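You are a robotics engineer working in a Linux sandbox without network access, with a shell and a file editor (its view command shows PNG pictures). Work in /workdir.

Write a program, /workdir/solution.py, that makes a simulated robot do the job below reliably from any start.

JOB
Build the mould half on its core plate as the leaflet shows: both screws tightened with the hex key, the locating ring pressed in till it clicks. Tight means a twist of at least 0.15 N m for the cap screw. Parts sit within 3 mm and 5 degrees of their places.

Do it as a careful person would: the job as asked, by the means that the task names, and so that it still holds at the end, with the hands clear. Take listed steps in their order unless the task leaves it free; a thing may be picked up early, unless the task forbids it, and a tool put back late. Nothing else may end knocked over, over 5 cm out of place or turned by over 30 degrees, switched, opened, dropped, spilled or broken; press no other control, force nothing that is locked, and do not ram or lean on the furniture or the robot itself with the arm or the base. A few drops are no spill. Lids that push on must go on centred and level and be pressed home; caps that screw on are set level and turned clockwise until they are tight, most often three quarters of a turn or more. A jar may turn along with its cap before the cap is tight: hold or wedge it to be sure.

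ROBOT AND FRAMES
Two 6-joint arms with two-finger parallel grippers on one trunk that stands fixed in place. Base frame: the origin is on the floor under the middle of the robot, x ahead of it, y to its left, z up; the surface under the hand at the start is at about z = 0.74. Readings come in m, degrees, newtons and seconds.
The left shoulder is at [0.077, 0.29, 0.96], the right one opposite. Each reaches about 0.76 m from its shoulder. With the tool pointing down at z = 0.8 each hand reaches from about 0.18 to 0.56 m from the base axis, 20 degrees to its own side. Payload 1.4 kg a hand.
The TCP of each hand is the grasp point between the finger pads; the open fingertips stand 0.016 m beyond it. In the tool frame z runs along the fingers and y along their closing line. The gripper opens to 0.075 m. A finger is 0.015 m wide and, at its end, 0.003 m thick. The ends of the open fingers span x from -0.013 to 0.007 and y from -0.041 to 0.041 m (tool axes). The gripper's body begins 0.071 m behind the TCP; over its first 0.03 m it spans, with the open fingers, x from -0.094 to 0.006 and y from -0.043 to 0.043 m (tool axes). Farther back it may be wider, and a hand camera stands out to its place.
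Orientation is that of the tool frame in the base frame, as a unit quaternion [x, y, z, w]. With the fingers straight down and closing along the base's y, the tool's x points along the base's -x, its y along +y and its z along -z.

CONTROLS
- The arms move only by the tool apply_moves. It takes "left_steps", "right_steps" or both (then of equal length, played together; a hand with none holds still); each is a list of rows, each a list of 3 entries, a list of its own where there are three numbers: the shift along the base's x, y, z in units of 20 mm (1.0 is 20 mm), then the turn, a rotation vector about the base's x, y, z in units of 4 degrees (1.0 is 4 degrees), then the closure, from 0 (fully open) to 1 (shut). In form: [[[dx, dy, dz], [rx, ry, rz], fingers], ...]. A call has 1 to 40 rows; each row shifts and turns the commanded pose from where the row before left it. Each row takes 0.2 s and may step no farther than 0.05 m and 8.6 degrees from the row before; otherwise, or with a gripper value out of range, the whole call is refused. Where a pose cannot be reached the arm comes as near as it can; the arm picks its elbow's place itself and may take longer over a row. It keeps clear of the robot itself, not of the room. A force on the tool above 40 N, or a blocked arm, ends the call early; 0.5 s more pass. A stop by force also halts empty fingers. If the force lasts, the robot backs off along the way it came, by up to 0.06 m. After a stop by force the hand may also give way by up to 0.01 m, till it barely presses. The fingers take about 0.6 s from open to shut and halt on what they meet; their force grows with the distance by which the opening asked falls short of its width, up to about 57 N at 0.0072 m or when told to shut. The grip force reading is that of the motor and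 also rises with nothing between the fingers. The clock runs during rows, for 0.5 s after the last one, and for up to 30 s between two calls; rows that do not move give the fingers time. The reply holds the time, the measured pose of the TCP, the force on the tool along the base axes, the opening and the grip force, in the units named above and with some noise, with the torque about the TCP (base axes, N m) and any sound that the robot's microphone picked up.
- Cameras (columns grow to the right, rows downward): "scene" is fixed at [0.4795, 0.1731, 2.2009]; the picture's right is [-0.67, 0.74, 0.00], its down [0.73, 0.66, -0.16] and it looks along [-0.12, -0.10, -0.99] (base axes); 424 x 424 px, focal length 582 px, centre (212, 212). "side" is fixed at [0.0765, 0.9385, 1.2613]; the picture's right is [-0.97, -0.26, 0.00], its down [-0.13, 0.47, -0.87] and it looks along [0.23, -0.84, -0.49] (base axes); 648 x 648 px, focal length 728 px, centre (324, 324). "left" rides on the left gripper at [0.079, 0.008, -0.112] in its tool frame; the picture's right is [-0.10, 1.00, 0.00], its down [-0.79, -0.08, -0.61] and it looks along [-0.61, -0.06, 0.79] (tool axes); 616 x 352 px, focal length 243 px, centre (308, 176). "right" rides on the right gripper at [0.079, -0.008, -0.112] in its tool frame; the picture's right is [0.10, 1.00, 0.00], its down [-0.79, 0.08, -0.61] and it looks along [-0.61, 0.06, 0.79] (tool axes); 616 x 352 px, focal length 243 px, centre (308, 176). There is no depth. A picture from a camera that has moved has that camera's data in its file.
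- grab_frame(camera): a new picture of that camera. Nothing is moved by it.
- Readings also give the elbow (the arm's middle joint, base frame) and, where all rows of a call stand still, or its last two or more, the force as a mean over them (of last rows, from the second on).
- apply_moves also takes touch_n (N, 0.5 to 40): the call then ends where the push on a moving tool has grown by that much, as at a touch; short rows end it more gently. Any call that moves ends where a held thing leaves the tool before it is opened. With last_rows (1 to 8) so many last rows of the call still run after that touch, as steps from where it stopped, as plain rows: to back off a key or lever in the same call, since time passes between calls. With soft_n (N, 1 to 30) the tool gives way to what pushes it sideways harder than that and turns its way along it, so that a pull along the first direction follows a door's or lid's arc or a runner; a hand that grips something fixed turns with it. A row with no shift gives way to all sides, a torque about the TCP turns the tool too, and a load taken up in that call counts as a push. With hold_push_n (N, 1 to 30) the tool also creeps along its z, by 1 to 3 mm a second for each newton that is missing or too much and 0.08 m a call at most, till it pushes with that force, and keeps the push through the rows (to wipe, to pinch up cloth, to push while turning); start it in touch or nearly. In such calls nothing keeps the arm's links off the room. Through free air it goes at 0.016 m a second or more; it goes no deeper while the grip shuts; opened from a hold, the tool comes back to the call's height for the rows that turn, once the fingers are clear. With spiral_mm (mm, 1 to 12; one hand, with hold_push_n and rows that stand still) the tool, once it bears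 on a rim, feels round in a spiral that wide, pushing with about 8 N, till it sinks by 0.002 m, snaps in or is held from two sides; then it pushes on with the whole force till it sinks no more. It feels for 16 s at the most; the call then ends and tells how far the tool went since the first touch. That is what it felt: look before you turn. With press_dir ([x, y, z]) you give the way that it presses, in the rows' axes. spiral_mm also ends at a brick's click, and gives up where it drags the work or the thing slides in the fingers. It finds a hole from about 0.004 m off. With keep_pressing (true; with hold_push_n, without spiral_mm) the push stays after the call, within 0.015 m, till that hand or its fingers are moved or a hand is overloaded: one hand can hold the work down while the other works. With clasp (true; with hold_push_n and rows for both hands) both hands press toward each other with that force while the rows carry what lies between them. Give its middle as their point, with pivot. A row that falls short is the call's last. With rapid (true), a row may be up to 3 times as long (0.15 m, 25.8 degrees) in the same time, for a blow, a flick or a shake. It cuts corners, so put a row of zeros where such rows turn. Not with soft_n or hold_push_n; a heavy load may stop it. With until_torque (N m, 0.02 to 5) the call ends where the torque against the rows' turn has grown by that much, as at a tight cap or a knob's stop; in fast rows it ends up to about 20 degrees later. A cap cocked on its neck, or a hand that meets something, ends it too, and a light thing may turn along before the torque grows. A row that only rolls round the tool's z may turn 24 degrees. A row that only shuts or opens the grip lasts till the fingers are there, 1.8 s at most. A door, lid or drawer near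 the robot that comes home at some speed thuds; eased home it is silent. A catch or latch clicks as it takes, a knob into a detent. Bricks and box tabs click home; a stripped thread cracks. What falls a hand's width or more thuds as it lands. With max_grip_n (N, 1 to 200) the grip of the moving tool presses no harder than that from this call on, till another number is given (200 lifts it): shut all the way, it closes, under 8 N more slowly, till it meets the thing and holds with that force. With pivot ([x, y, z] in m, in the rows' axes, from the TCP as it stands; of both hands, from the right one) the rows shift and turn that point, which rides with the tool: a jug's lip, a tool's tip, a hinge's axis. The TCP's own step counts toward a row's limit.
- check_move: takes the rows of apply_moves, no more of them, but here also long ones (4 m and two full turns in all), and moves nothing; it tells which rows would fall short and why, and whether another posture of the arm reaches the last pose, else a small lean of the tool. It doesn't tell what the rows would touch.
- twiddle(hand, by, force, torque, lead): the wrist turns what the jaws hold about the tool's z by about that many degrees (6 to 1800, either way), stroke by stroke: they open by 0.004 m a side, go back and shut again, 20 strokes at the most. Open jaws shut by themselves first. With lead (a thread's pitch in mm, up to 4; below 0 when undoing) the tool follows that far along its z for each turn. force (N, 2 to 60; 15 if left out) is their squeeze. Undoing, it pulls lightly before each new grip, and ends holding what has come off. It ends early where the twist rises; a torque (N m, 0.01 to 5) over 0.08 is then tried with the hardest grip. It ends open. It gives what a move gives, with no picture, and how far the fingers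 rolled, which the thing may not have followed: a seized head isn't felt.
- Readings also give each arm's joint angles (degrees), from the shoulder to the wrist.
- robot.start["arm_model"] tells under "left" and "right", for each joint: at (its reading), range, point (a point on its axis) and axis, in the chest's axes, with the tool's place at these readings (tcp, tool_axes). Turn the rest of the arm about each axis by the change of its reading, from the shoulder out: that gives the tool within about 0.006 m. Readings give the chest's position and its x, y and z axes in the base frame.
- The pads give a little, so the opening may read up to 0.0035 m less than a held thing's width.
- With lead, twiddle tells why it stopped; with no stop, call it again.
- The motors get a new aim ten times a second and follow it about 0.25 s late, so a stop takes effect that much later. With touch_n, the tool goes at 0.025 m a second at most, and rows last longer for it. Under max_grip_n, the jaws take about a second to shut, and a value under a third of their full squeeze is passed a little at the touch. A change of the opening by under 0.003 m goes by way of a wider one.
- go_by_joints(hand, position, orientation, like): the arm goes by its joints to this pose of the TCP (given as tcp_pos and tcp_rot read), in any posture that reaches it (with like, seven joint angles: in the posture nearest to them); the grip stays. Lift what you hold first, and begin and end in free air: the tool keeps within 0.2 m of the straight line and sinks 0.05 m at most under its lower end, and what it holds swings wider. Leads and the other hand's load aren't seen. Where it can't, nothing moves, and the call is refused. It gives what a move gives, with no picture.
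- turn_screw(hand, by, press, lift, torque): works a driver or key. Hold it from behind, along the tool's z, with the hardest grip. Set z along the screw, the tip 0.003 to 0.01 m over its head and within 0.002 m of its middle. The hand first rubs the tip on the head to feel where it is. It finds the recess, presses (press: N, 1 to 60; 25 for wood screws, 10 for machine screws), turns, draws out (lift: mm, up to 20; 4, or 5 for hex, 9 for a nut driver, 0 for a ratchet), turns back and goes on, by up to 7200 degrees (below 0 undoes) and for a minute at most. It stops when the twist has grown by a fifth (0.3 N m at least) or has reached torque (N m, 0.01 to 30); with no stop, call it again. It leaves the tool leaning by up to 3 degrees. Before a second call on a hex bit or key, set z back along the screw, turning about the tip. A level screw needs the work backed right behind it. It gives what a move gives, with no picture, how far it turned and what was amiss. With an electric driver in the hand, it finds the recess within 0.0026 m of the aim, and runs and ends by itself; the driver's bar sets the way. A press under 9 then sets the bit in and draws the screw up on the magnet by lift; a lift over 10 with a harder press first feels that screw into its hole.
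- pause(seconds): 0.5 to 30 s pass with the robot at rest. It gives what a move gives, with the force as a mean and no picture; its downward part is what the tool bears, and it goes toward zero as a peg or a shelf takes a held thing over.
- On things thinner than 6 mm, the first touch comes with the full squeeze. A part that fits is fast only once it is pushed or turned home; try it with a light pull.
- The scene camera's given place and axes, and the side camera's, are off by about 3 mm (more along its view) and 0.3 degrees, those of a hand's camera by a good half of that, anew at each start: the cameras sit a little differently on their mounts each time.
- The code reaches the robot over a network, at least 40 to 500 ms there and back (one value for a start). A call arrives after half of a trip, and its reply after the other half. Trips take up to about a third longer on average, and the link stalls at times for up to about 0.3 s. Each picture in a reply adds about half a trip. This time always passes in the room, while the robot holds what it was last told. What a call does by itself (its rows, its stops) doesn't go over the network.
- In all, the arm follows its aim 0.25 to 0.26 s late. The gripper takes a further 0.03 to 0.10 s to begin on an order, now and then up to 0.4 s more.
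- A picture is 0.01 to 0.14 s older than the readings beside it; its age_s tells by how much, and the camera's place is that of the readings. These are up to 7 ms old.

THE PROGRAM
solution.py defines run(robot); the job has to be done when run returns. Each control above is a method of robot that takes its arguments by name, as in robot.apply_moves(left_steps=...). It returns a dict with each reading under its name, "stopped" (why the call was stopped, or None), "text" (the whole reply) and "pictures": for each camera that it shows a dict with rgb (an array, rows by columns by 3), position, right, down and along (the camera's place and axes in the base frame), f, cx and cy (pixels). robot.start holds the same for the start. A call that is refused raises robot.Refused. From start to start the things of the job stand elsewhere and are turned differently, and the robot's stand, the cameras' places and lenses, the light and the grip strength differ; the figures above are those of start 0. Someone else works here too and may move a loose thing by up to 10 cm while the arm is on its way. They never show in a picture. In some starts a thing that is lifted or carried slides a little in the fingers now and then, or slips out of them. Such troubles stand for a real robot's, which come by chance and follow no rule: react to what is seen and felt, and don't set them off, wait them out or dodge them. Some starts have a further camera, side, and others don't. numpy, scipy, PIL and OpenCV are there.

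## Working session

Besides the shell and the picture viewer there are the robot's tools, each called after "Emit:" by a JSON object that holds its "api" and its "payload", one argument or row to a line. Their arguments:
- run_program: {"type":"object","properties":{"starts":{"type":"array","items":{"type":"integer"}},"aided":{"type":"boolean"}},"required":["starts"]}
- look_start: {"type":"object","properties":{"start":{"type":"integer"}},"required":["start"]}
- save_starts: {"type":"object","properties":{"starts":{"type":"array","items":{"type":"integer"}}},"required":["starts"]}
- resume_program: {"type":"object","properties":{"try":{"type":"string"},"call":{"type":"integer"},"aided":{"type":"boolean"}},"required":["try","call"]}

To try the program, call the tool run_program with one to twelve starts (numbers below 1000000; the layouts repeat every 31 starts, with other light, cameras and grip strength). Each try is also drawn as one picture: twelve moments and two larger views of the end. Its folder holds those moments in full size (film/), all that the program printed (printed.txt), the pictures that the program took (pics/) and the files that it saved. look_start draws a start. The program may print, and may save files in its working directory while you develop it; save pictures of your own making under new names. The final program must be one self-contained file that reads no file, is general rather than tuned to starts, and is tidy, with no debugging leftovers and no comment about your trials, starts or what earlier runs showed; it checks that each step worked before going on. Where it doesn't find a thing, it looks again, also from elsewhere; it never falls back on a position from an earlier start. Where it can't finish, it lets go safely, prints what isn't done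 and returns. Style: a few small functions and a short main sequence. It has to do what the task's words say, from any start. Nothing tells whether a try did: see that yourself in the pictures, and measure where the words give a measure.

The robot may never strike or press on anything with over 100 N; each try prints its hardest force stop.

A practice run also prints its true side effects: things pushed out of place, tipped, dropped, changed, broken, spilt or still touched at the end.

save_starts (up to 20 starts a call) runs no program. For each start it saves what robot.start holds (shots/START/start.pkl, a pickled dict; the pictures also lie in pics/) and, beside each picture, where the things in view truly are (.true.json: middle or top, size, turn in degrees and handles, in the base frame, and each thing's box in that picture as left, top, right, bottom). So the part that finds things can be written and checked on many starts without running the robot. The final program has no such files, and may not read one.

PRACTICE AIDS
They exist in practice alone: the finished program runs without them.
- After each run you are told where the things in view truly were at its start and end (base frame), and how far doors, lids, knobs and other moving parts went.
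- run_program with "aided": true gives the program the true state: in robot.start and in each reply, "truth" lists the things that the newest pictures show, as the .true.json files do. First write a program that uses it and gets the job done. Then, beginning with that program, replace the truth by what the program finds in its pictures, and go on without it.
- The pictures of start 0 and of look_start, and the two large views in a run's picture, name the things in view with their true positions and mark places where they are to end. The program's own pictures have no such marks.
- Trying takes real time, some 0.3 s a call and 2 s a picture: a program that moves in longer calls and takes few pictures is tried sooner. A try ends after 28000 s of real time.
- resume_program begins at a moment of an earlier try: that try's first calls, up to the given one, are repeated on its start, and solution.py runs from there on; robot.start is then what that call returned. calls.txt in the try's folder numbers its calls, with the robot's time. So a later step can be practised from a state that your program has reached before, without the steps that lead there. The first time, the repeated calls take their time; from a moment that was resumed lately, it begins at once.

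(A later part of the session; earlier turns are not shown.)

Emit:
{"api": "run_program", "payload": {
  "starts": [62,63,64,65,67,69,70,71,73,75,76,77],
  "aided": true
}}

```text
start 62: the program ran to its end; ended at 2932 s after 1404 calls; force stops 0; side effects: none; picture: runs/016_start62/film.png
truly, at the start (base frame, m): core plate middle [0.466, 0.077, 0.787], turned 95.0 degrees; support plate middle [0.32, 0.463, 0.745], turned -77.0 degrees; pin retainer middle [0.243, 0.212, 0.746], turned -77.0 degrees; ejector plate middle [0.515, 0.346, 0.744], turned 170.0 degrees; clamp plate middle [0.355, -0.22, 0.746], turned -65.0 degrees; core insert middle [0.37, 0.152, 0.751], turned 92.0 degrees; ejector pin middle [0.452, -0.146, 0.78], turned -87.0 degrees; core insert middle [0.612, -0.23, 0.751], turned -140.0 degrees; ejector pin middle [0.454, -0.191, 0.78], turned -87.0 degrees; core insert middle [0.371, 0.017, 0.751], turned 2.0 degrees; ejector pin middle [0.456, -0.236, 0.78], turned -87.0 degrees; core insert middle [0.25, -0.232, 0.751], turned 61.0 degrees; ejector pin middle [0.458, -0.281, 0.78], turned -87.0 degrees; sprue puller middle [0.461, -0.326, 0.774], turned -87.0 degrees; return spring middle [0.224, 0.073, 0.753], turned -48.0 degrees; spacer block middle [0.349, 0.337, 0.771], turned 18.0 degrees
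truly, at the end (base frame, m): core plate middle [0.467, 0.077, 0.787], turned 95.0 degrees; support plate middle [0.466, 0.077, 0.769], turned 95.0 degrees; pin retainer middle [0.466, 0.077, 0.806], turned -85.0 degrees; ejector plate middle [0.466, 0.077, 0.816], turned 95.0 degrees; clamp plate middle [0.467, 0.077, 0.832], turned -85.0 degrees; core insert middle [0.481, 0.095, 0.752], turned 114.0 degrees; ejector pin middle [0.484, 0.061, 0.777], turned -9.0 degrees; ejector pin middle [0.452, 0.059, 0.777], turned -130.0 degrees; core insert middle [0.484, 0.061, 0.752], turned -123.0 degrees; ejector pin middle [0.481, 0.095, 0.777], turned -131.0 degrees; core insert middle [0.449, 0.092, 0.752], turned 176.0 degrees; ejector pin middle [0.449, 0.092, 0.777], turned -96.0 degrees; sprue puller middle [0.466, 0.077, 0.783], turned -94.0 degrees; return spring middle [0.47, 0.032, 0.787], turned 89.0 degrees; spacer block middle [0.473, 0.004, 0.795], turned 95.0 degrees; return spring middle [0.462, 0.123, 0.787], turned 95.0 degrees

start 63: the program ran to its end; ended at 3134 s after 1305 calls; force stops 0; side effects: none; picture: runs/016_start63/film.png
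truly, at the start (base frame, m): core plate middle [0.468, -0.01, 0.787], turned 109.0 degrees; support plate middle [0.274, 0.244, 0.745], turned -67.0 degrees; pin retainer middle [0.404, 0.23, 0.746], turned 143.0 degrees; ejector plate middle [0.582, 0.243, 0.744], turned 120.0 degrees; clamp plate middle [0.295, -0.085, 0.746], turned -49.0 degrees; core insert middle [0.311, -0.419, 0.751], turned -143.0 degrees; ejector pin middle [0.44, -0.257, 0.78], turned -85.0 degrees; core insert middle [0.311, -0.317, 0.751], turned 169.0 degrees; ejector pin middle [0.444, -0.302, 0.78], turned -85.0 degrees; core insert middle [0.409, -0.187, 0.751], turned -61.0 degrees; ejector pin middle [0.448, -0.347, 0.78], turned -85.0 degrees; core insert middle [0.235, -0.464, 0.751], turned 112.0 degrees; ejector pin middle [0.452, -0.392, 0.78], turned -85.0 degrees; sprue puller middle [0.456, -0.436, 0.774], turned -85.0 degrees; return spring middle [0.237, 0.39, 0.753], turned -102.0 degrees; spacer block middle [0.378, 0.453, 0.771], turned 158.0 degrees
truly, at the end (base frame, m): core plate middle [0.467, -0.01, 0.787], turned 109.0 degrees; support plate middle [0.467, -0.01, 0.769], turned -70.0 degrees; pin retainer middle [0.467, -0.01, 0.806], turned 109.0 degrees; ejector plate middle [0.467, -0.01, 0.816], turned 109.0 degrees; clamp plate middle [0.467, -0.01, 0.832], turned -71.0 degrees; core insert middle [0.477, 0.011, 0.752], turned -98.0 degrees; ejector pin middle [0.488, -0.021, 0.777], turned -101.0 degrees; core insert middle [0.488, -0.021, 0.752], turned 163.0 degrees; ejector pin middle [0.458, -0.031, 0.777], turned -115.0 degrees; core insert middle [0.458, -0.032, 0.752], turned 32.0 degrees; ejector pin middle [0.476, 0.011, 0.777], turned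 -116.0 degrees; core insert middle [0.446, 0.001, 0.752], turned 114.0 degrees; ejector pin middle [0.447, 0.001, 0.777], turned -40.0 degrees; sprue puller middle [0.467, -0.01, 0.783], turned -83.0 degrees; return spring middle [0.483, -0.054, 0.787], turned 128.0 degrees; spacer block middle [0.443, 0.059, 0.795], turned 109.0 degrees

start 64: the program ran to its end; ended at 1933 s after 888 calls; force stops 0; side effects: none; picture: runs/016_start64/film.png
truly, at the start (base frame, m): core plate middle [0.431, -0.142, 0.787], turned 100.0 degrees; support plate middle [0.243, 0.105, 0.745], turned 120.0 degrees; pin retainer middle [0.405, 0.127, 0.746], turned 178.0 degrees; ejector plate middle [0.586, 0.196, 0.744], turned -60.0 degrees; clamp plate middle [0.292, -0.07, 0.746], turned 114.0 degrees; core insert middle [0.605, -0.458, 0.751], turned -135.0 degrees; ejector pin middle [0.389, -0.298, 0.78], turned -74.0 degrees; core insert middle [0.323, -0.225, 0.751], turned -152.0 degrees; ejector pin middle [0.401, -0.341, 0.78], turned -74.0 degrees; core insert middle [0.423, -0.551, 0.751], turned -99.0 degrees; ejector pin middle [0.413, -0.384, 0.78], turned -74.0 degrees; core insert middle [0.542, -0.537, 0.751], turned 167.0 degrees; ejector pin middle [0.426, -0.428, 0.78], turned -74.0 degrees; sprue puller middle [0.438, -0.471, 0.774], turned -74.0 degrees; return spring middle [0.436, 0.23, 0.753], turned 169.0 degrees; spacer block middle [0.476, 0.333, 0.771], turned 51.0 degrees
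truly, at the end (base frame, m): core plate middle [0.431, -0.142, 0.787], turned 100.0 degrees; support plate middle [0.431, -0.142, 0.769], turned -80.0 degrees; pin retainer middle [0.431, -0.143, 0.806], turned -80.0 degrees; ejector plate middle [0.43, -0.142, 0.816], turned -80.0 degrees; clamp plate middle [0.431, -0.142, 0.832], turned 100.0 degrees; core insert middle [0.412, -0.128, 0.752], turned -39.0 degrees; ejector pin middle [0.449, -0.157, 0.777], turned -36.0 degrees; core insert middle [0.449, -0.156, 0.752], turned -157.0 degrees; ejector pin middle [0.418, -0.162, 0.777], turned 100.0 degrees; core insert middle [0.444, -0.123, 0.752], turned -94.0 degrees; ejector pin middle [0.443, -0.123, 0.777], turned -63.0 degrees; core insert middle [0.418, -0.162, 0.752], turned 150.0 degrees; ejector pin middle [0.412, -0.129, 0.777], turned 51.0 degrees; sprue puller middle [0.431, -0.142, 0.783], turned 146.0 degrees; return spring middle [0.439, -0.188, 0.787], turned 62.0 degrees; spacer block middle [0.418, -0.069, 0.795], turned -80.0 degrees

start 65: the program ran to its end; ended at 2169 s after 1033 calls; force stops 0; side effects: none; picture: runs/016_start65/film.png
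truly, at the start (base frame, m): core plate middle [0.49, -0.06, 0.787], turned -3.0 degrees; support plate middle [0.346, 0.254, 0.745], turned -157.0 degrees; pin retainer middle [0.511, 0.196, 0.746], turned -119.0 degrees; ejector plate middle [0.55, 0.054, 0.744], turned -19.0 degrees; clamp plate middle [0.325, -0.064, 0.746], turned 88.0 degrees; core insert middle [0.381, 0.078, 0.751], turned -66.0 degrees; ejector pin middle [0.523, -0.15, 0.78], turned -97.0 degrees; core insert middle [0.339, -0.185, 0.751], turned -96.0 degrees; ejector pin middle [0.517, -0.194, 0.78], turned -97.0 degrees; core insert middle [0.317, -0.246, 0.751], turned 6.0 degrees; ejector pin middle [0.512, -0.239, 0.78], turned -97.0 degrees; core insert middle [0.406, -0.165, 0.751], turned -174.0 degrees; ejector pin middle [0.506, -0.284, 0.78], turned -97.0 degrees; sprue puller middle [0.501, -0.328, 0.774], turned -97.0 degrees; return spring middle [0.358, 0.329, 0.753], turned 100.0 degrees; spacer block middle [0.528, 0.3, 0.771], turned 80.0 degrees
truly, at the end (base frame, m): core plate middle [0.49, -0.06, 0.787], turned -3.0 degrees; support plate middle [0.49, -0.06, 0.769], turned 177.0 degrees; pin retainer middle [0.49, -0.061, 0.806], turned 177.0 degrees; ejector plate middle [0.49, -0.061, 0.816], turned -3.0 degrees; clamp plate middle [0.49, -0.061, 0.832], turned -3.0 degrees; core insert middle [0.508, -0.046, 0.752], turned -139.0 degrees; ejector pin middle [0.508, -0.046, 0.777], turned -151.0 degrees; core insert middle [0.472, -0.076, 0.752], turned 178.0 degrees; ejector pin middle [0.506, -0.077, 0.777], turned -78.0 degrees; core insert middle [0.474, -0.044, 0.752], turned 113.0 degrees; ejector pin middle [0.473, -0.044, 0.777], turned -84.0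 degrees; core insert middle [0.506, -0.077, 0.752], turned -84.0 degrees; ejector pin middle [0.472, -0.076, 0.777], turned -107.0 degrees; sprue puller middle [0.49, -0.061, 0.783], turned -80.0 degrees; return spring middle [0.537, -0.063, 0.787], turned 157.0 degrees; spacer block middle [0.564, -0.064, 0.795], turned -3.0 degrees

start 67: the program ran to its end; ended at 2338 s after 1015 calls; force stops 0; side effects: none; picture: runs/016_start67/film.png
truly, at the start (base frame, m): core plate middle [0.407, -0.015, 0.787], turned 81.0 degrees; support plate middle [0.283, 0.141, 0.745], turned 114.0 degrees; pin retainer middle [0.382, 0.171, 0.746], turned -97.0 degrees; ejector plate middle [0.441, 0.406, 0.744], turned -57.0 degrees; clamp plate middle [0.264, -0.12, 0.746], turned -108.0 degrees; core insert middle [0.265, -0.305, 0.751], turned 72.0 degrees; ejector pin middle [0.405, -0.25, 0.78], turned -79.0 degrees; core insert middle [0.496, -0.175, 0.751], turned 69.0 degrees; ejector pin middle [0.414, -0.294, 0.78], turned -79.0 degrees; core insert middle [0.523, -0.122, 0.751], turned 54.0 degrees; ejector pin middle [0.423, -0.338, 0.78], turned -79.0 degrees; core insert middle [0.382, -0.177, 0.751], turned -50.0 degrees; ejector pin middle [0.432, -0.382, 0.78], turned -79.0 degrees; sprue puller middle [0.441, -0.427, 0.774], turned -79.0 degrees; return spring middle [0.506, 0.195, 0.753], turned 46.0 degrees; spacer block middle [0.455, 0.265, 0.771], turned -168.0 degrees
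truly, at the end (base frame, m): core plate middle [0.415, -0.014, 0.787], turned 71.0 degrees; support plate middle [0.414, -0.014, 0.769], turned 71.0 degrees; pin retainer middle [0.415, -0.014, 0.806], turned -109.0 degrees; ejector plate middle [0.415, -0.014, 0.816], turned -109.0 degrees; clamp plate middle [0.414, -0.014, 0.832], turned -108.0 degrees; core insert middle [0.424, -0.035, 0.752], turned 76.0 degrees; ejector pin middle [0.405, 0.007, 0.777], turned -139.0 degrees; core insert middle [0.394, -0.025, 0.752], turned 122.0 degrees; ejector pin middle [0.435, -0.003, 0.777], turned -63.0 degrees; core insert middle [0.405, 0.007, 0.752], turned 82.0 degrees; ejector pin middle [0.394, -0.025, 0.777], turned -19.0 degrees; core insert middle [0.435, -0.003, 0.752], turned -127.0 degrees; ejector pin middle [0.424, -0.035, 0.777], turned -79.0 degrees; sprue puller middle [0.414, -0.014, 0.783], turned -74.0 degrees; return spring middle [0.429, 0.03, 0.787], turned -46.0 degrees; spacer block middle [0.391, -0.084, 0.795], turned 71.0 degrees

start 69: the program ran to its end; ended at 3086 s after 1335 calls; force stops 0; side effects: none; picture: runs/016_start69/film.png
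truly, at the start (base frame, m): core plate middle [0.443, -0.08, 0.787], turned 8.0 degrees; support plate middle [0.342, 0.178, 0.745], turned -82.0 degrees; pin retainer middle [0.522, 0.431, 0.746], turned -132.0 degrees; ejector plate middle [0.497, 0.089, 0.744], turned -153.0 degrees; clamp plate middle [0.287, -0.022, 0.746], turned -86.0 degrees; core insert middle [0.219, -0.05, 0.751], turned -46.0 degrees; ejector pin middle [0.419, -0.238, 0.78], turned -98.0 degrees; core insert middle [0.225, -0.232, 0.751], turned 114.0 degrees; ejector pin middle [0.413, -0.282, 0.78], turned -98.0 degrees; core insert middle [0.644, -0.318, 0.751], turned 123.0 degrees; ejector pin middle [0.407, -0.327, 0.78], turned -98.0 degrees; core insert middle [0.266, -0.422, 0.751], turned 158.0 degrees; ejector pin middle [0.401, -0.371, 0.78], turned -98.0 degrees; sprue puller middle [0.395, -0.416, 0.774], turned -98.0 degrees; return spring middle [0.458, 0.258, 0.753], turned -7.0 degrees; spacer block middle [0.481, 0.188, 0.771], turned -13.0 degrees
truly, at the end (base frame, m): core plate middle [0.443, -0.08, 0.787], turned 8.0 degrees; support plate middle [0.442, -0.08, 0.769], turned -171.0 degrees; pin retainer middle [0.442, -0.08, 0.806], turned -172.0 degrees; ejector plate middle [0.442, -0.08, 0.816], turned -172.0 degrees; clamp plate middle [0.442, -0.08, 0.832], turned -172.0 degrees; core insert middle [0.428, -0.098, 0.752], turned -155.0 degrees; ejector pin middle [0.457, -0.062, 0.777], turned 173.0 degrees; core insert middle [0.423, -0.067, 0.752], turned -177.0 degrees; ejector pin middle [0.462, -0.093, 0.777], turned -112.0 degrees; core insert middle [0.457, -0.062, 0.752], turned 52.0 degrees; ejector pin middle [0.423, -0.067, 0.777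], turned -97.0 degrees; core insert middle [0.461, -0.093, 0.752], turned 115.0 degrees; ejector pin middle [0.427, -0.098, 0.777], turned -83.0 degrees; sprue puller middle [0.442, -0.08, 0.783], turned 143.0 degrees; return spring middle [0.489, -0.074, 0.787], turned 62.0 degrees; spacer block middle [0.516, -0.069, 0.795], turned 8.0 degrees

start 70: the program ran to its end; ended at 2258 s after 1021 calls; force stops 0; side effects: none; picture: runs/016_start70/film.png
truly, at the start (base frame, m): core plate middle [0.449, -0.046, 0.787], turned -177.0 degrees; support plate middle [0.386, 0.215, 0.745], turned -73.0 degrees; pin retainer middle [0.371, 0.365, 0.746], turned 34.0 degrees; ejector plate middle [0.509, 0.187, 0.744], turned -79.0 degrees; clamp plate middle [0.306, 0.015, 0.746], turned -90.0 degrees; core insert middle [0.316, -0.469, 0.751], turned 167.0 degrees; ejector pin middle [0.468, -0.201, 0.78], turned -86.0 degrees; core insert middle [0.574, -0.352, 0.751], turned -96.0 degrees; ejector pin middle [0.472, -0.246, 0.78], turned -86.0 degrees; core insert middle [0.227, -0.052, 0.751], turned 136.0 degrees; ejector pin middle [0.475, -0.29, 0.78], turned -86.0 degrees; core insert middle [0.253, -0.364, 0.751], turned 37.0 degrees; ejector pin middle [0.478, -0.335, 0.78], turned -86.0 degrees; sprue puller middle [0.482, -0.38, 0.774], turned -86.0 degrees; return spring middle [0.25, 0.139, 0.753], turned 111.0 degrees; spacer block middle [0.243, 0.386, 0.771], turned -179.0 degrees
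truly, at the end (base frame, m): core plate middle [0.449, -0.046, 0.787], turned -177.0 degrees; support plate middle [0.448, -0.046, 0.769], turned 4.0 degrees; pin retainer middle [0.448, -0.046, 0.806], turned 4.0 degrees; ejector plate middle [0.449, -0.046, 0.816], turned 3.0 degrees; clamp plate middle [0.448, -0.046, 0.832], turned -177.0 degrees; core insert middle [0.432, -0.063, 0.752], turned 150.0 degrees; ejector pin middle [0.464, -0.029, 0.777], turned -147.0 degrees; core insert middle [0.431, -0.031, 0.752], turned -95.0 degrees; ejector pin middle [0.467, -0.061, 0.777], turned -97.0 degrees; core insert middle [0.466, -0.061, 0.752], turned 8.0 degrees; ejector pin middle [0.431, -0.031, 0.777], turned -86.0 degrees; core insert middle [0.464, -0.029, 0.752], turned -168.0 degrees; ejector pin middle [0.433, -0.063, 0.777], turned -98.0 degrees; sprue puller middle [0.448, -0.046, 0.783], turned -76.0 degrees; return spring middle [0.402, -0.049, 0.787], turned 41.0 degrees; spacer block middle [0.375, -0.05, 0.795], turned 3.0 degrees

start 71: the program ran to its end; ended at 2442 s after 1105 calls; force stops 0; side effects: none; picture: runs/016_start71/film.png
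truly, at the start (base frame, m): core plate middle [0.435, -0.046, 0.787], turned 98.0 degrees; support plate middle [0.284, 0.22, 0.745], turned -79.0 degrees; pin retainer middle [0.416, 0.199, 0.746], turned -78.0 degrees; ejector plate middle [0.499, 0.136, 0.744], turned -90.0 degrees; clamp plate middle [0.316, -0.001, 0.746], turned -97.0 degrees; core insert middle [0.419, -0.206, 0.751], turned -168.0 degrees; ejector pin middle [0.486, -0.178, 0.78], turned -92.0 degrees; core insert middle [0.369, -0.502, 0.751], turned 26.0 degrees; ejector pin middle [0.485, -0.223, 0.78], turned -92.0 degrees; core insert middle [0.359, -0.367, 0.751], turned 27.0 degrees; ejector pin middle [0.483, -0.268, 0.78], turned -92.0 degrees; core insert middle [0.516, -0.429, 0.751], turned 76.0 degrees; ejector pin middle [0.482, -0.313, 0.78], turned -92.0 degrees; sprue puller middle [0.481, -0.358, 0.774], turned -92.0 degrees; return spring middle [0.223, 0.062, 0.753], turned 95.0 degrees; spacer block middle [0.444, 0.385, 0.771], turned 136.0 degrees
truly, at the end (base frame, m): core plate middle [0.435, -0.046, 0.787], turned 98.0 degrees; support plate middle [0.435, -0.046, 0.769], turned -82.0 degrees; pin retainer middle [0.435, -0.046, 0.806], turned -82.0 degrees; ejector plate middle [0.435, -0.046, 0.816], turned -82.0 degrees; clamp plate middle [0.435, -0.045, 0.832], turned -82.0 degrees; core insert middle [0.453, -0.06, 0.752], turned 175.0 degrees; ejector pin middle [0.452, -0.06, 0.777], turned -68.0 degrees; core insert middle [0.448, -0.027, 0.752], turned 23.0 degrees; ejector pin middle [0.421, -0.064, 0.777], turned -6.0 degrees; core insert middle [0.417, -0.031, 0.752], turned 20.0 degrees; ejector pin middle [0.448, -0.027, 0.777], turned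 -113.0 degrees; core insert middle [0.421, -0.065, 0.752], turned -165.0 degrees; ejector pin middle [0.417, -0.031, 0.777], turned -52.0 degrees; sprue puller middle [0.434, -0.046, 0.783], turned -48.0 degrees; return spring middle [0.441, -0.092, 0.787], turned -153.0 degrees; spacer block middle [0.445, -0.119, 0.795], turned 98.0 degrees

start 73: the program ran to its end; ended at 2172 s after 987 calls; force stops 0; side effects: none; picture: runs/016_start73/film.png
truly, at the start (base frame, m): core plate middle [0.477, -0.005, 0.787], turned -88.0 degrees; support plate middle [0.579, 0.49, 0.745], turned -17.0 degrees; pin retainer middle [0.362, 0.052, 0.746], turned -79.0 degrees; ejector plate middle [0.489, 0.184, 0.744], turned 2.0 degrees; clamp plate middle [0.318, -0.146, 0.746], turned 114.0 degrees; core insert middle [0.375, -0.378, 0.751], turned 47.0 degrees; ejector pin middle [0.483, -0.131, 0.78], turned -94.0 degrees; core insert middle [0.369, 0.156, 0.751], turned 27.0 degrees; ejector pin middle [0.48, -0.175, 0.78], turned -94.0 degrees; core insert middle [0.6, -0.316, 0.751], turned 17.0 degrees; ejector pin middle [0.477, -0.22, 0.78], turned -94.0 degrees; core insert middle [0.64, -0.371, 0.751], turned -72.0 degrees; ejector pin middle [0.473, -0.265, 0.78], turned -94.0 degrees; sprue puller middle [0.47, -0.31, 0.774], turned -94.0 degrees; return spring middle [0.295, 0.283, 0.753], turned 49.0 degrees; spacer block middle [0.582, 0.066, 0.771], turned 75.0 degrees
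truly, at the end (base frame, m): core plate middle [0.477, -0.005, 0.787], turned -88.0 degrees; support plate middle [0.477, -0.005, 0.769], turned -89.0 degrees; pin retainer middle [0.477, -0.005, 0.806], turned -89.0 degrees; ejector plate middle [0.477, -0.005, 0.816], turned -88.0 degrees; clamp plate middle [0.477, -0.005, 0.832], turned 92.0 degrees; core insert middle [0.493, -0.021, 0.752], turned -170.0 degrees; ejector pin middle [0.494, -0.022, 0.777], turned -121.0 degrees; core insert middle [0.461, 0.012, 0.752], turned -78.0 degrees; ejector pin middle [0.462, -0.022, 0.777], turned -87.0 degrees; core insert middle [0.462, -0.023, 0.752], turned 130.0 degrees; ejector pin middle [0.493, 0.012, 0.777], turned -9.0 degrees; core insert middle [0.493, 0.013, 0.752], turned -79.0 degrees; ejector pin middle [0.46, 0.011, 0.777], turned -34.0 degrees; sprue puller middle [0.477, -0.005, 0.783], turned -89.0 degrees; return spring middle [0.475, 0.041, 0.787], turned -72.0 degrees; spacer block middle [0.479, -0.079, 0.795], turned 92.0 degrees

start 75: the program ran to its end; ended at 2206 s after 1032 calls; force stops 0; side effects: none; picture: runs/016_start75/film.png
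truly, at the start (base frame, m): core plate middle [0.392, -0.026, 0.787], turned 0.0 degrees; support plate middle [0.435, 0.118, 0.745], turned -134.0 degrees; pin retainer middle [0.357, 0.49, 0.746], turned -54.0 degrees; ejector plate middle [0.434, 0.262, 0.744], turned -40.0 degrees; clamp plate middle [0.243, 0.023, 0.746], turned -80.0 degrees; core insert middle [0.554, 0.075, 0.751], turned -46.0 degrees; ejector pin middle [0.478, -0.123, 0.78], turned -90.0 degrees; core insert middle [0.373, -0.203, 0.751], turned 30.0 degrees; ejector pin middle [0.479, -0.168, 0.78], turned -90.0 degrees; core insert middle [0.252, -0.168, 0.751], turned -4.0 degrees; ejector pin middle [0.479, -0.213, 0.78], turned -90.0 degrees; core insert middle [0.381, -0.326, 0.751], turned -151.0 degrees; ejector pin middle [0.479, -0.258, 0.78], turned -90.0 degrees; sprue puller middle [0.48, -0.303, 0.774], turned -90.0 degrees; return spring middle [0.497, 0.401, 0.753], turned 55.0 degrees; spacer block middle [0.323, 0.343, 0.771], turned -92.0 degrees
truly, at the end (base frame, m): core plate middle [0.392, -0.026, 0.787], turned 0.0 degrees; support plate middle [0.391, -0.026, 0.769], turned -180.0 degrees; pin retainer middle [0.391, -0.026, 0.806], turned 0.0 degrees; ejector plate middle [0.391, -0.026, 0.816], turned 0.0 degrees; clamp plate middle [0.391, -0.026, 0.832], turned -179.0 degrees; core insert middle [0.408, -0.01, 0.752], turned -29.0 degrees; ejector pin middle [0.408, -0.01, 0.777], turned -135.0 degrees; core insert middle [0.374, -0.01, 0.752], turned 41.0 degrees; ejector pin middle [0.408, -0.042, 0.777], turned -75.0 degrees; core insert middle [0.408, -0.042, 0.752], turned 84.0 degrees; ejector pin middle [0.374, -0.01, 0.777], turned -75.0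 degrees; core insert middle [0.374, -0.042, 0.752], turned 174.0 degrees; ejector pin middle [0.375, -0.042, 0.777], turned -105.0 degrees; sprue puller middle [0.392, -0.026, 0.783], turned -97.0 degrees; return spring middle [0.345, -0.026, 0.787], turned 43.0 degrees; spacer block middle [0.466, -0.026, 0.795], turned -180.0 degrees

start 76: the program ran to its end; ended at 2404 s after 1060 calls; force stops 0; side effects: none; picture: runs/016_start76/film.png
truly, at the start (base frame, m): core plate middle [0.444, -0.133, 0.787], turned -1.0 degrees; support plate middle [0.43, 0.386, 0.745], turned 25.0 degrees; pin retainer middle [0.301, 0.004, 0.746], turned -167.0 degrees; ejector plate middle [0.479, 0.088, 0.744], turned 86.0 degrees; clamp plate middle [0.271, -0.145, 0.746], turned -92.0 degrees; core insert middle [0.267, -0.465, 0.751], turned -118.0 degrees; ejector pin middle [0.409, -0.227, 0.78], turned -89.0 degrees; core insert middle [0.582, -0.342, 0.751], turned 96.0 degrees; ejector pin middle [0.41, -0.272, 0.78], turned -89.0 degrees; core insert middle [0.361, -0.323, 0.751], turned -124.0 degrees; ejector pin middle [0.41, -0.317, 0.78], turned -89.0 degrees; core insert middle [0.329, -0.577, 0.751], turned 71.0 degrees; ejector pin middle [0.411, -0.362, 0.78], turned -89.0 degrees; sprue puller middle [0.412, -0.407, 0.774], turned -89.0 degrees; return spring middle [0.249, 0.121, 0.753], turned -45.0 degrees; spacer block middle [0.379, 0.16, 0.771], turned -132.0 degrees
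truly, at the end (base frame, m): core plate middle [0.444, -0.134, 0.787], turned -1.0 degrees; support plate middle [0.444, -0.133, 0.769], turned -1.0 degrees; pin retainer middle [0.444, -0.133, 0.806], turned 179.0 degrees; ejector plate middle [0.444, -0.133, 0.816], turned -1.0 degrees; clamp plate middle [0.444, -0.133, 0.832], turned 179.0 degrees; ejector pin middle [0.461, -0.118, 0.777], turned -45.0 degrees; core insert middle [0.427, -0.149, 0.752], turned 23.0 degrees; ejector pin middle [0.461, -0.15, 0.777], turned -151.0 degrees; core insert middle [0.427, -0.117, 0.752], turned 59.0 degrees; ejector pin middle [0.427, -0.117, 0.777], turned -32.0 degrees; ejector pin middle [0.427, -0.149, 0.777], turned -2.0 degrees; sprue puller middle [0.444, -0.133, 0.783], turned -52.0 degrees; return spring middle [0.49, -0.134, 0.787], turned -147.0 degrees; spacer block middle [0.37, -0.133, 0.795], turned 179.0 degrees; return spring middle [0.397, -0.133, 0.787], turned 10.0 degrees; spacer block middle [0.518, -0.134, 0.795], turned 179.0 degrees

start 77: the program ran to its end; ended at 2403 s after 990 calls; force stops 0; side effects: none; picture: runs/016_start77/film.png
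truly, at the start (base frame, m): core plate middle [0.463, -0.093, 0.787], turned -85.0 degrees; support plate middle [0.444, 0.148, 0.745], turned 55.0 degrees; pin retainer middle [0.605, -0.014, 0.746], turned -17.0 degrees; ejector plate middle [0.414, 0.456, 0.744], turned -139.0 degrees; clamp plate middle [0.344, -0.098, 0.746], turned -91.0 degrees; core insert middle [0.335, -0.238, 0.751], turned -53.0 degrees; ejector pin middle [0.473, -0.284, 0.78], turned -72.0 degrees; core insert middle [0.554, -0.15, 0.751], turned 44.0 degrees; ejector pin middle [0.486, -0.327, 0.78], turned -72.0 degrees; core insert middle [0.392, -0.283, 0.751], turned -98.0 degrees; ejector pin middle [0.5, -0.37, 0.78], turned -72.0 degrees; core insert middle [0.515, -0.217, 0.751], turned -26.0 degrees; ejector pin middle [0.513, -0.413, 0.78], turned -72.0 degrees; sprue puller middle [0.527, -0.456, 0.774], turned -72.0 degrees; return spring middle [0.567, 0.086, 0.753], turned -73.0 degrees; spacer block middle [0.586, 0.233, 0.771], turned -167.0 degrees
truly, at the end (base frame, m): core plate middle [0.463, -0.093, 0.787], turned -85.0 degrees; support plate middle [0.463, -0.093, 0.769], turned 95.0 degrees; pin retainer middle [0.463, -0.093, 0.806], turned -85.0 degrees; ejector plate middle [0.463, -0.093, 0.816], turned 95.0 degrees; clamp plate middle [0.463, -0.093, 0.832], turned -85.0 degrees; core insert middle [0.445, -0.077, 0.752], turned -96.0 degrees; ejector pin middle [0.48, -0.108, 0.777], turned -41.0 degrees; core insert middle [0.449, -0.111, 0.752], turned -40.0 degrees; ejector pin middle [0.448, -0.111, 0.777], turned -117.0 degrees; core insert middle [0.48, -0.109, 0.752], turned -122.0 degrees; ejector pin middle [0.477, -0.074, 0.777],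 turned -41.0 degrees; core insert middle [0.477, -0.075, 0.752], turned 48.0 degrees; ejector pin middle [0.445, -0.077, 0.777], turned -27.0 degrees; sprue puller middle [0.463, -0.093, 0.783], turned -85.0 degrees; return spring middle [0.458, -0.047, 0.787], turned 1.0 degrees; spacer block middle [0.469, -0.166, 0.795], turned -85.0 degrees
```

```bash
cd /workdir && ls && ls runs | tail -15 && cat ev.sh st.sh && wc -l src/*
```

```text
ba.py
bak
build.py
cal0.py
cm.py
corefits.pkl
cr.py
cs.py
cv.py
d2.py
dev.py
dims.py
ed.py
ev.sh
exlib.py
exlib2.py
fp.py
fr.py
fr2.py
hs.py
hu.py
jc.py
kf.py
kin0.py
kv.py
ld.py
lf.py
lg.sh
lib.py
ls.py
mont.py
o1
oor.py
pics
rb.py
rd.py
rg.py
rp.py
runs
rv.py
sh.py
shots
si.py
sl.py
sm.sh
sm2.sh
smoke.py
solution.py
src
st.py
st.sh
start0
stats.py
sv.py
t1.py
t10.py
t11.py
t12.py
t13.py
t14.py
t15.py
t16.py
t17.py
t18.py
t19.py
t2.py
t3.py
t4.py
t5.py
t6.py
t7.py
t8.py
t9.py
tops.py
tw.py
v
views.pkl
views2.pkl
vis0.py
wc.py
wt.py
x_a.py
x_main.py
x_probe.py
x_short.py
x_survey.py
x_touch.py
015_start29
015_start4
015_start6
016_start62
016_start63
016_start64
016_start65
016_start67
016_start69
016_start70
016_start71
016_start73
016_start75
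016_start76
016_start77
# events of a run: ev.sh 010 [pattern]
for d in runs/$1*; do echo "## $d $(tail -1 $d/out.txt)"; awk -v P="${2:-HEARD|jolt}" '/=== STEP/{s=$4" "$6" "$7; next} /^\[/{n=$1} (/^\[/ && $0~P) || (!/^\[/ && !/^END/ && !/^ /){l=$0; gsub(/  +/," ",l); if(l!=p) print (s!=ls?"<"s"> ":"") (/^\[/?"":n" ") substr(l,1,75); p=l; ls=s}' $d/out.txt; done
# strokes of a run
for d in runs/$1*; do printf "%s " ${d#runs/}; awk '/=== STEP/ && /tighten/{printf "\n  "} /plan hex key/{printf " <%s t%s x%s w%s%s>", substr($5,1,1), $7, $9, $11, ($18=="RELAY"?" R":"")} / stroke /{printf "(%s)", $5} /STROKE/{printf "%s", ($4>0?"x":$5=="direct"?"D":"s"); if($NF=="True") printf "T"} /TROUBLE/{printf "!"}' $d/out.txt; echo; done
  244 src/a_geometry.py
  156 src/b_vision.py
  239 src/c_belief.py
  101 src/d_find.py
   89 src/e_terrain.py
  184 src/f_arm.py
  297 src/g_world.py
  101 src/h_plan.py
  287 src/i_handle.py
  152 src/j_screw.py
   85 src/k_main.py
 1935 total
```

```bash
cd /workdir && sh ev.sh 016 'HEARD|LOST' | cut -c1-170 | head -120
```

```text
## runs/016_start62 END calls 1404 real 3872 cpu 72
<22 t=1553 > [1249] the hex key cannot be lined up
<24 t=2857 > [1389] HEARD snap
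<26 t=2927 > [1403] The mould half is built.
## runs/016_start63 END calls 1305 real 4142 cpu 155
<6 support plate> [140] LOST spacer block [0.3 0.81 2.18]
[147] the support plate slipped out of the fingers
<21 t=1189 > [741] the hex key cannot be lined up
<24 t=3067 > [1301] HEARD snap
<26 t=3129 > [1304] The mould half is built.
## runs/016_start64 END calls 888 real 2353 cpu 43
<24 t=1882 > [884] HEARD snap
<26 t=1928 > [887] The mould half is built.
## runs/016_start65 END calls 1033 real 2555 cpu 50
<22 t=1422 > [851] the hex key needs a new grip
<24 t=2111 > [1029] HEARD snap
<26 t=2164 > [1032] The mould half is built.
## runs/016_start67 END calls 1015 real 3194 cpu 61
<16 spacer block> [341] the spacer block slipped out of the fingers
[359] LOST core plate [0.47 0.63 1.18]
[440] the spacer block does not go in
[444] LOST locating ring [0.18 0.56 0.06]
<24 t=2263 > [981] the locating ring slipped out of the fingers
[1011] HEARD snap
<26 t=2333 > [1014] The mould half is built.
## runs/016_start69 END calls 1335 real 4211 cpu 68
<1 t=0 > [12] LOST return spring [0.56 1. 1.62]
<4 core insert> [92] the left arm needs more room from the robot's body
<20 cap screw> [551] the cap screw does not go in
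<24 t=3026 > [1331] HEARD snap
<26 t=3081 > [1334] The mould half is built.
## runs/016_start70 END calls 1021 real 2776 cpu 53
<2 core insert> [89] no arm can bring the core insert to its place
<24 t=2202 > [1017] HEARD snap
<26 t=2251 > [1020] The mould half is built.
## runs/016_start71 END calls 1105 real 2950 cpu 58
<1 t=0 > [55] LOST return spring [0.43 1. 2.84]
<24 t=2386 > [1101] HEARD snap
<26 t=2437 > [1104] The mould half is built.
## runs/016_start73 END calls 987 real 2558 cpu 51
<2 core insert> [31] LOST core insert [0.09 1. 8.63]
[31] the core insert is not where it was
<4 core insert> [133] the core insert does not go in
<24 t=2117 > [983] HEARD snap
<26 t=2166 > [986] The mould half is built.
## runs/016_start75 END calls 1032 real 2714 cpu 57
<24 t=2142 > [1028] HEARD snap
<26 t=2201 > [1031] The mould half is built.
## runs/016_start76 END calls 1060 real 3167 cpu 54
<1 t=0 > [11] the left arm was stopped in row 12 (left hand): the arm was blocked; the co
[54] LOST return spring [0.39 1. 7.93]
<2 core insert> [94] no arm can bring the core insert to its place
<20 cap screw> [549] the cap screw does not go in
<24 t=2351 > [1056] HEARD snap
<26 t=2399 > [1059] The mould half is built.
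## runs/016_start77 END calls 990 real 2978 cpu 53
<6 support plate> [122] the support plate slipped out of the fingers
<7 return spring> [156] LOST return spring [0.14 1. 0.45]
[156] the return spring is not where it was
<24 t=2336 > [986] HEARD snap
<26 t=2398 > [989] The mould half is built.
```

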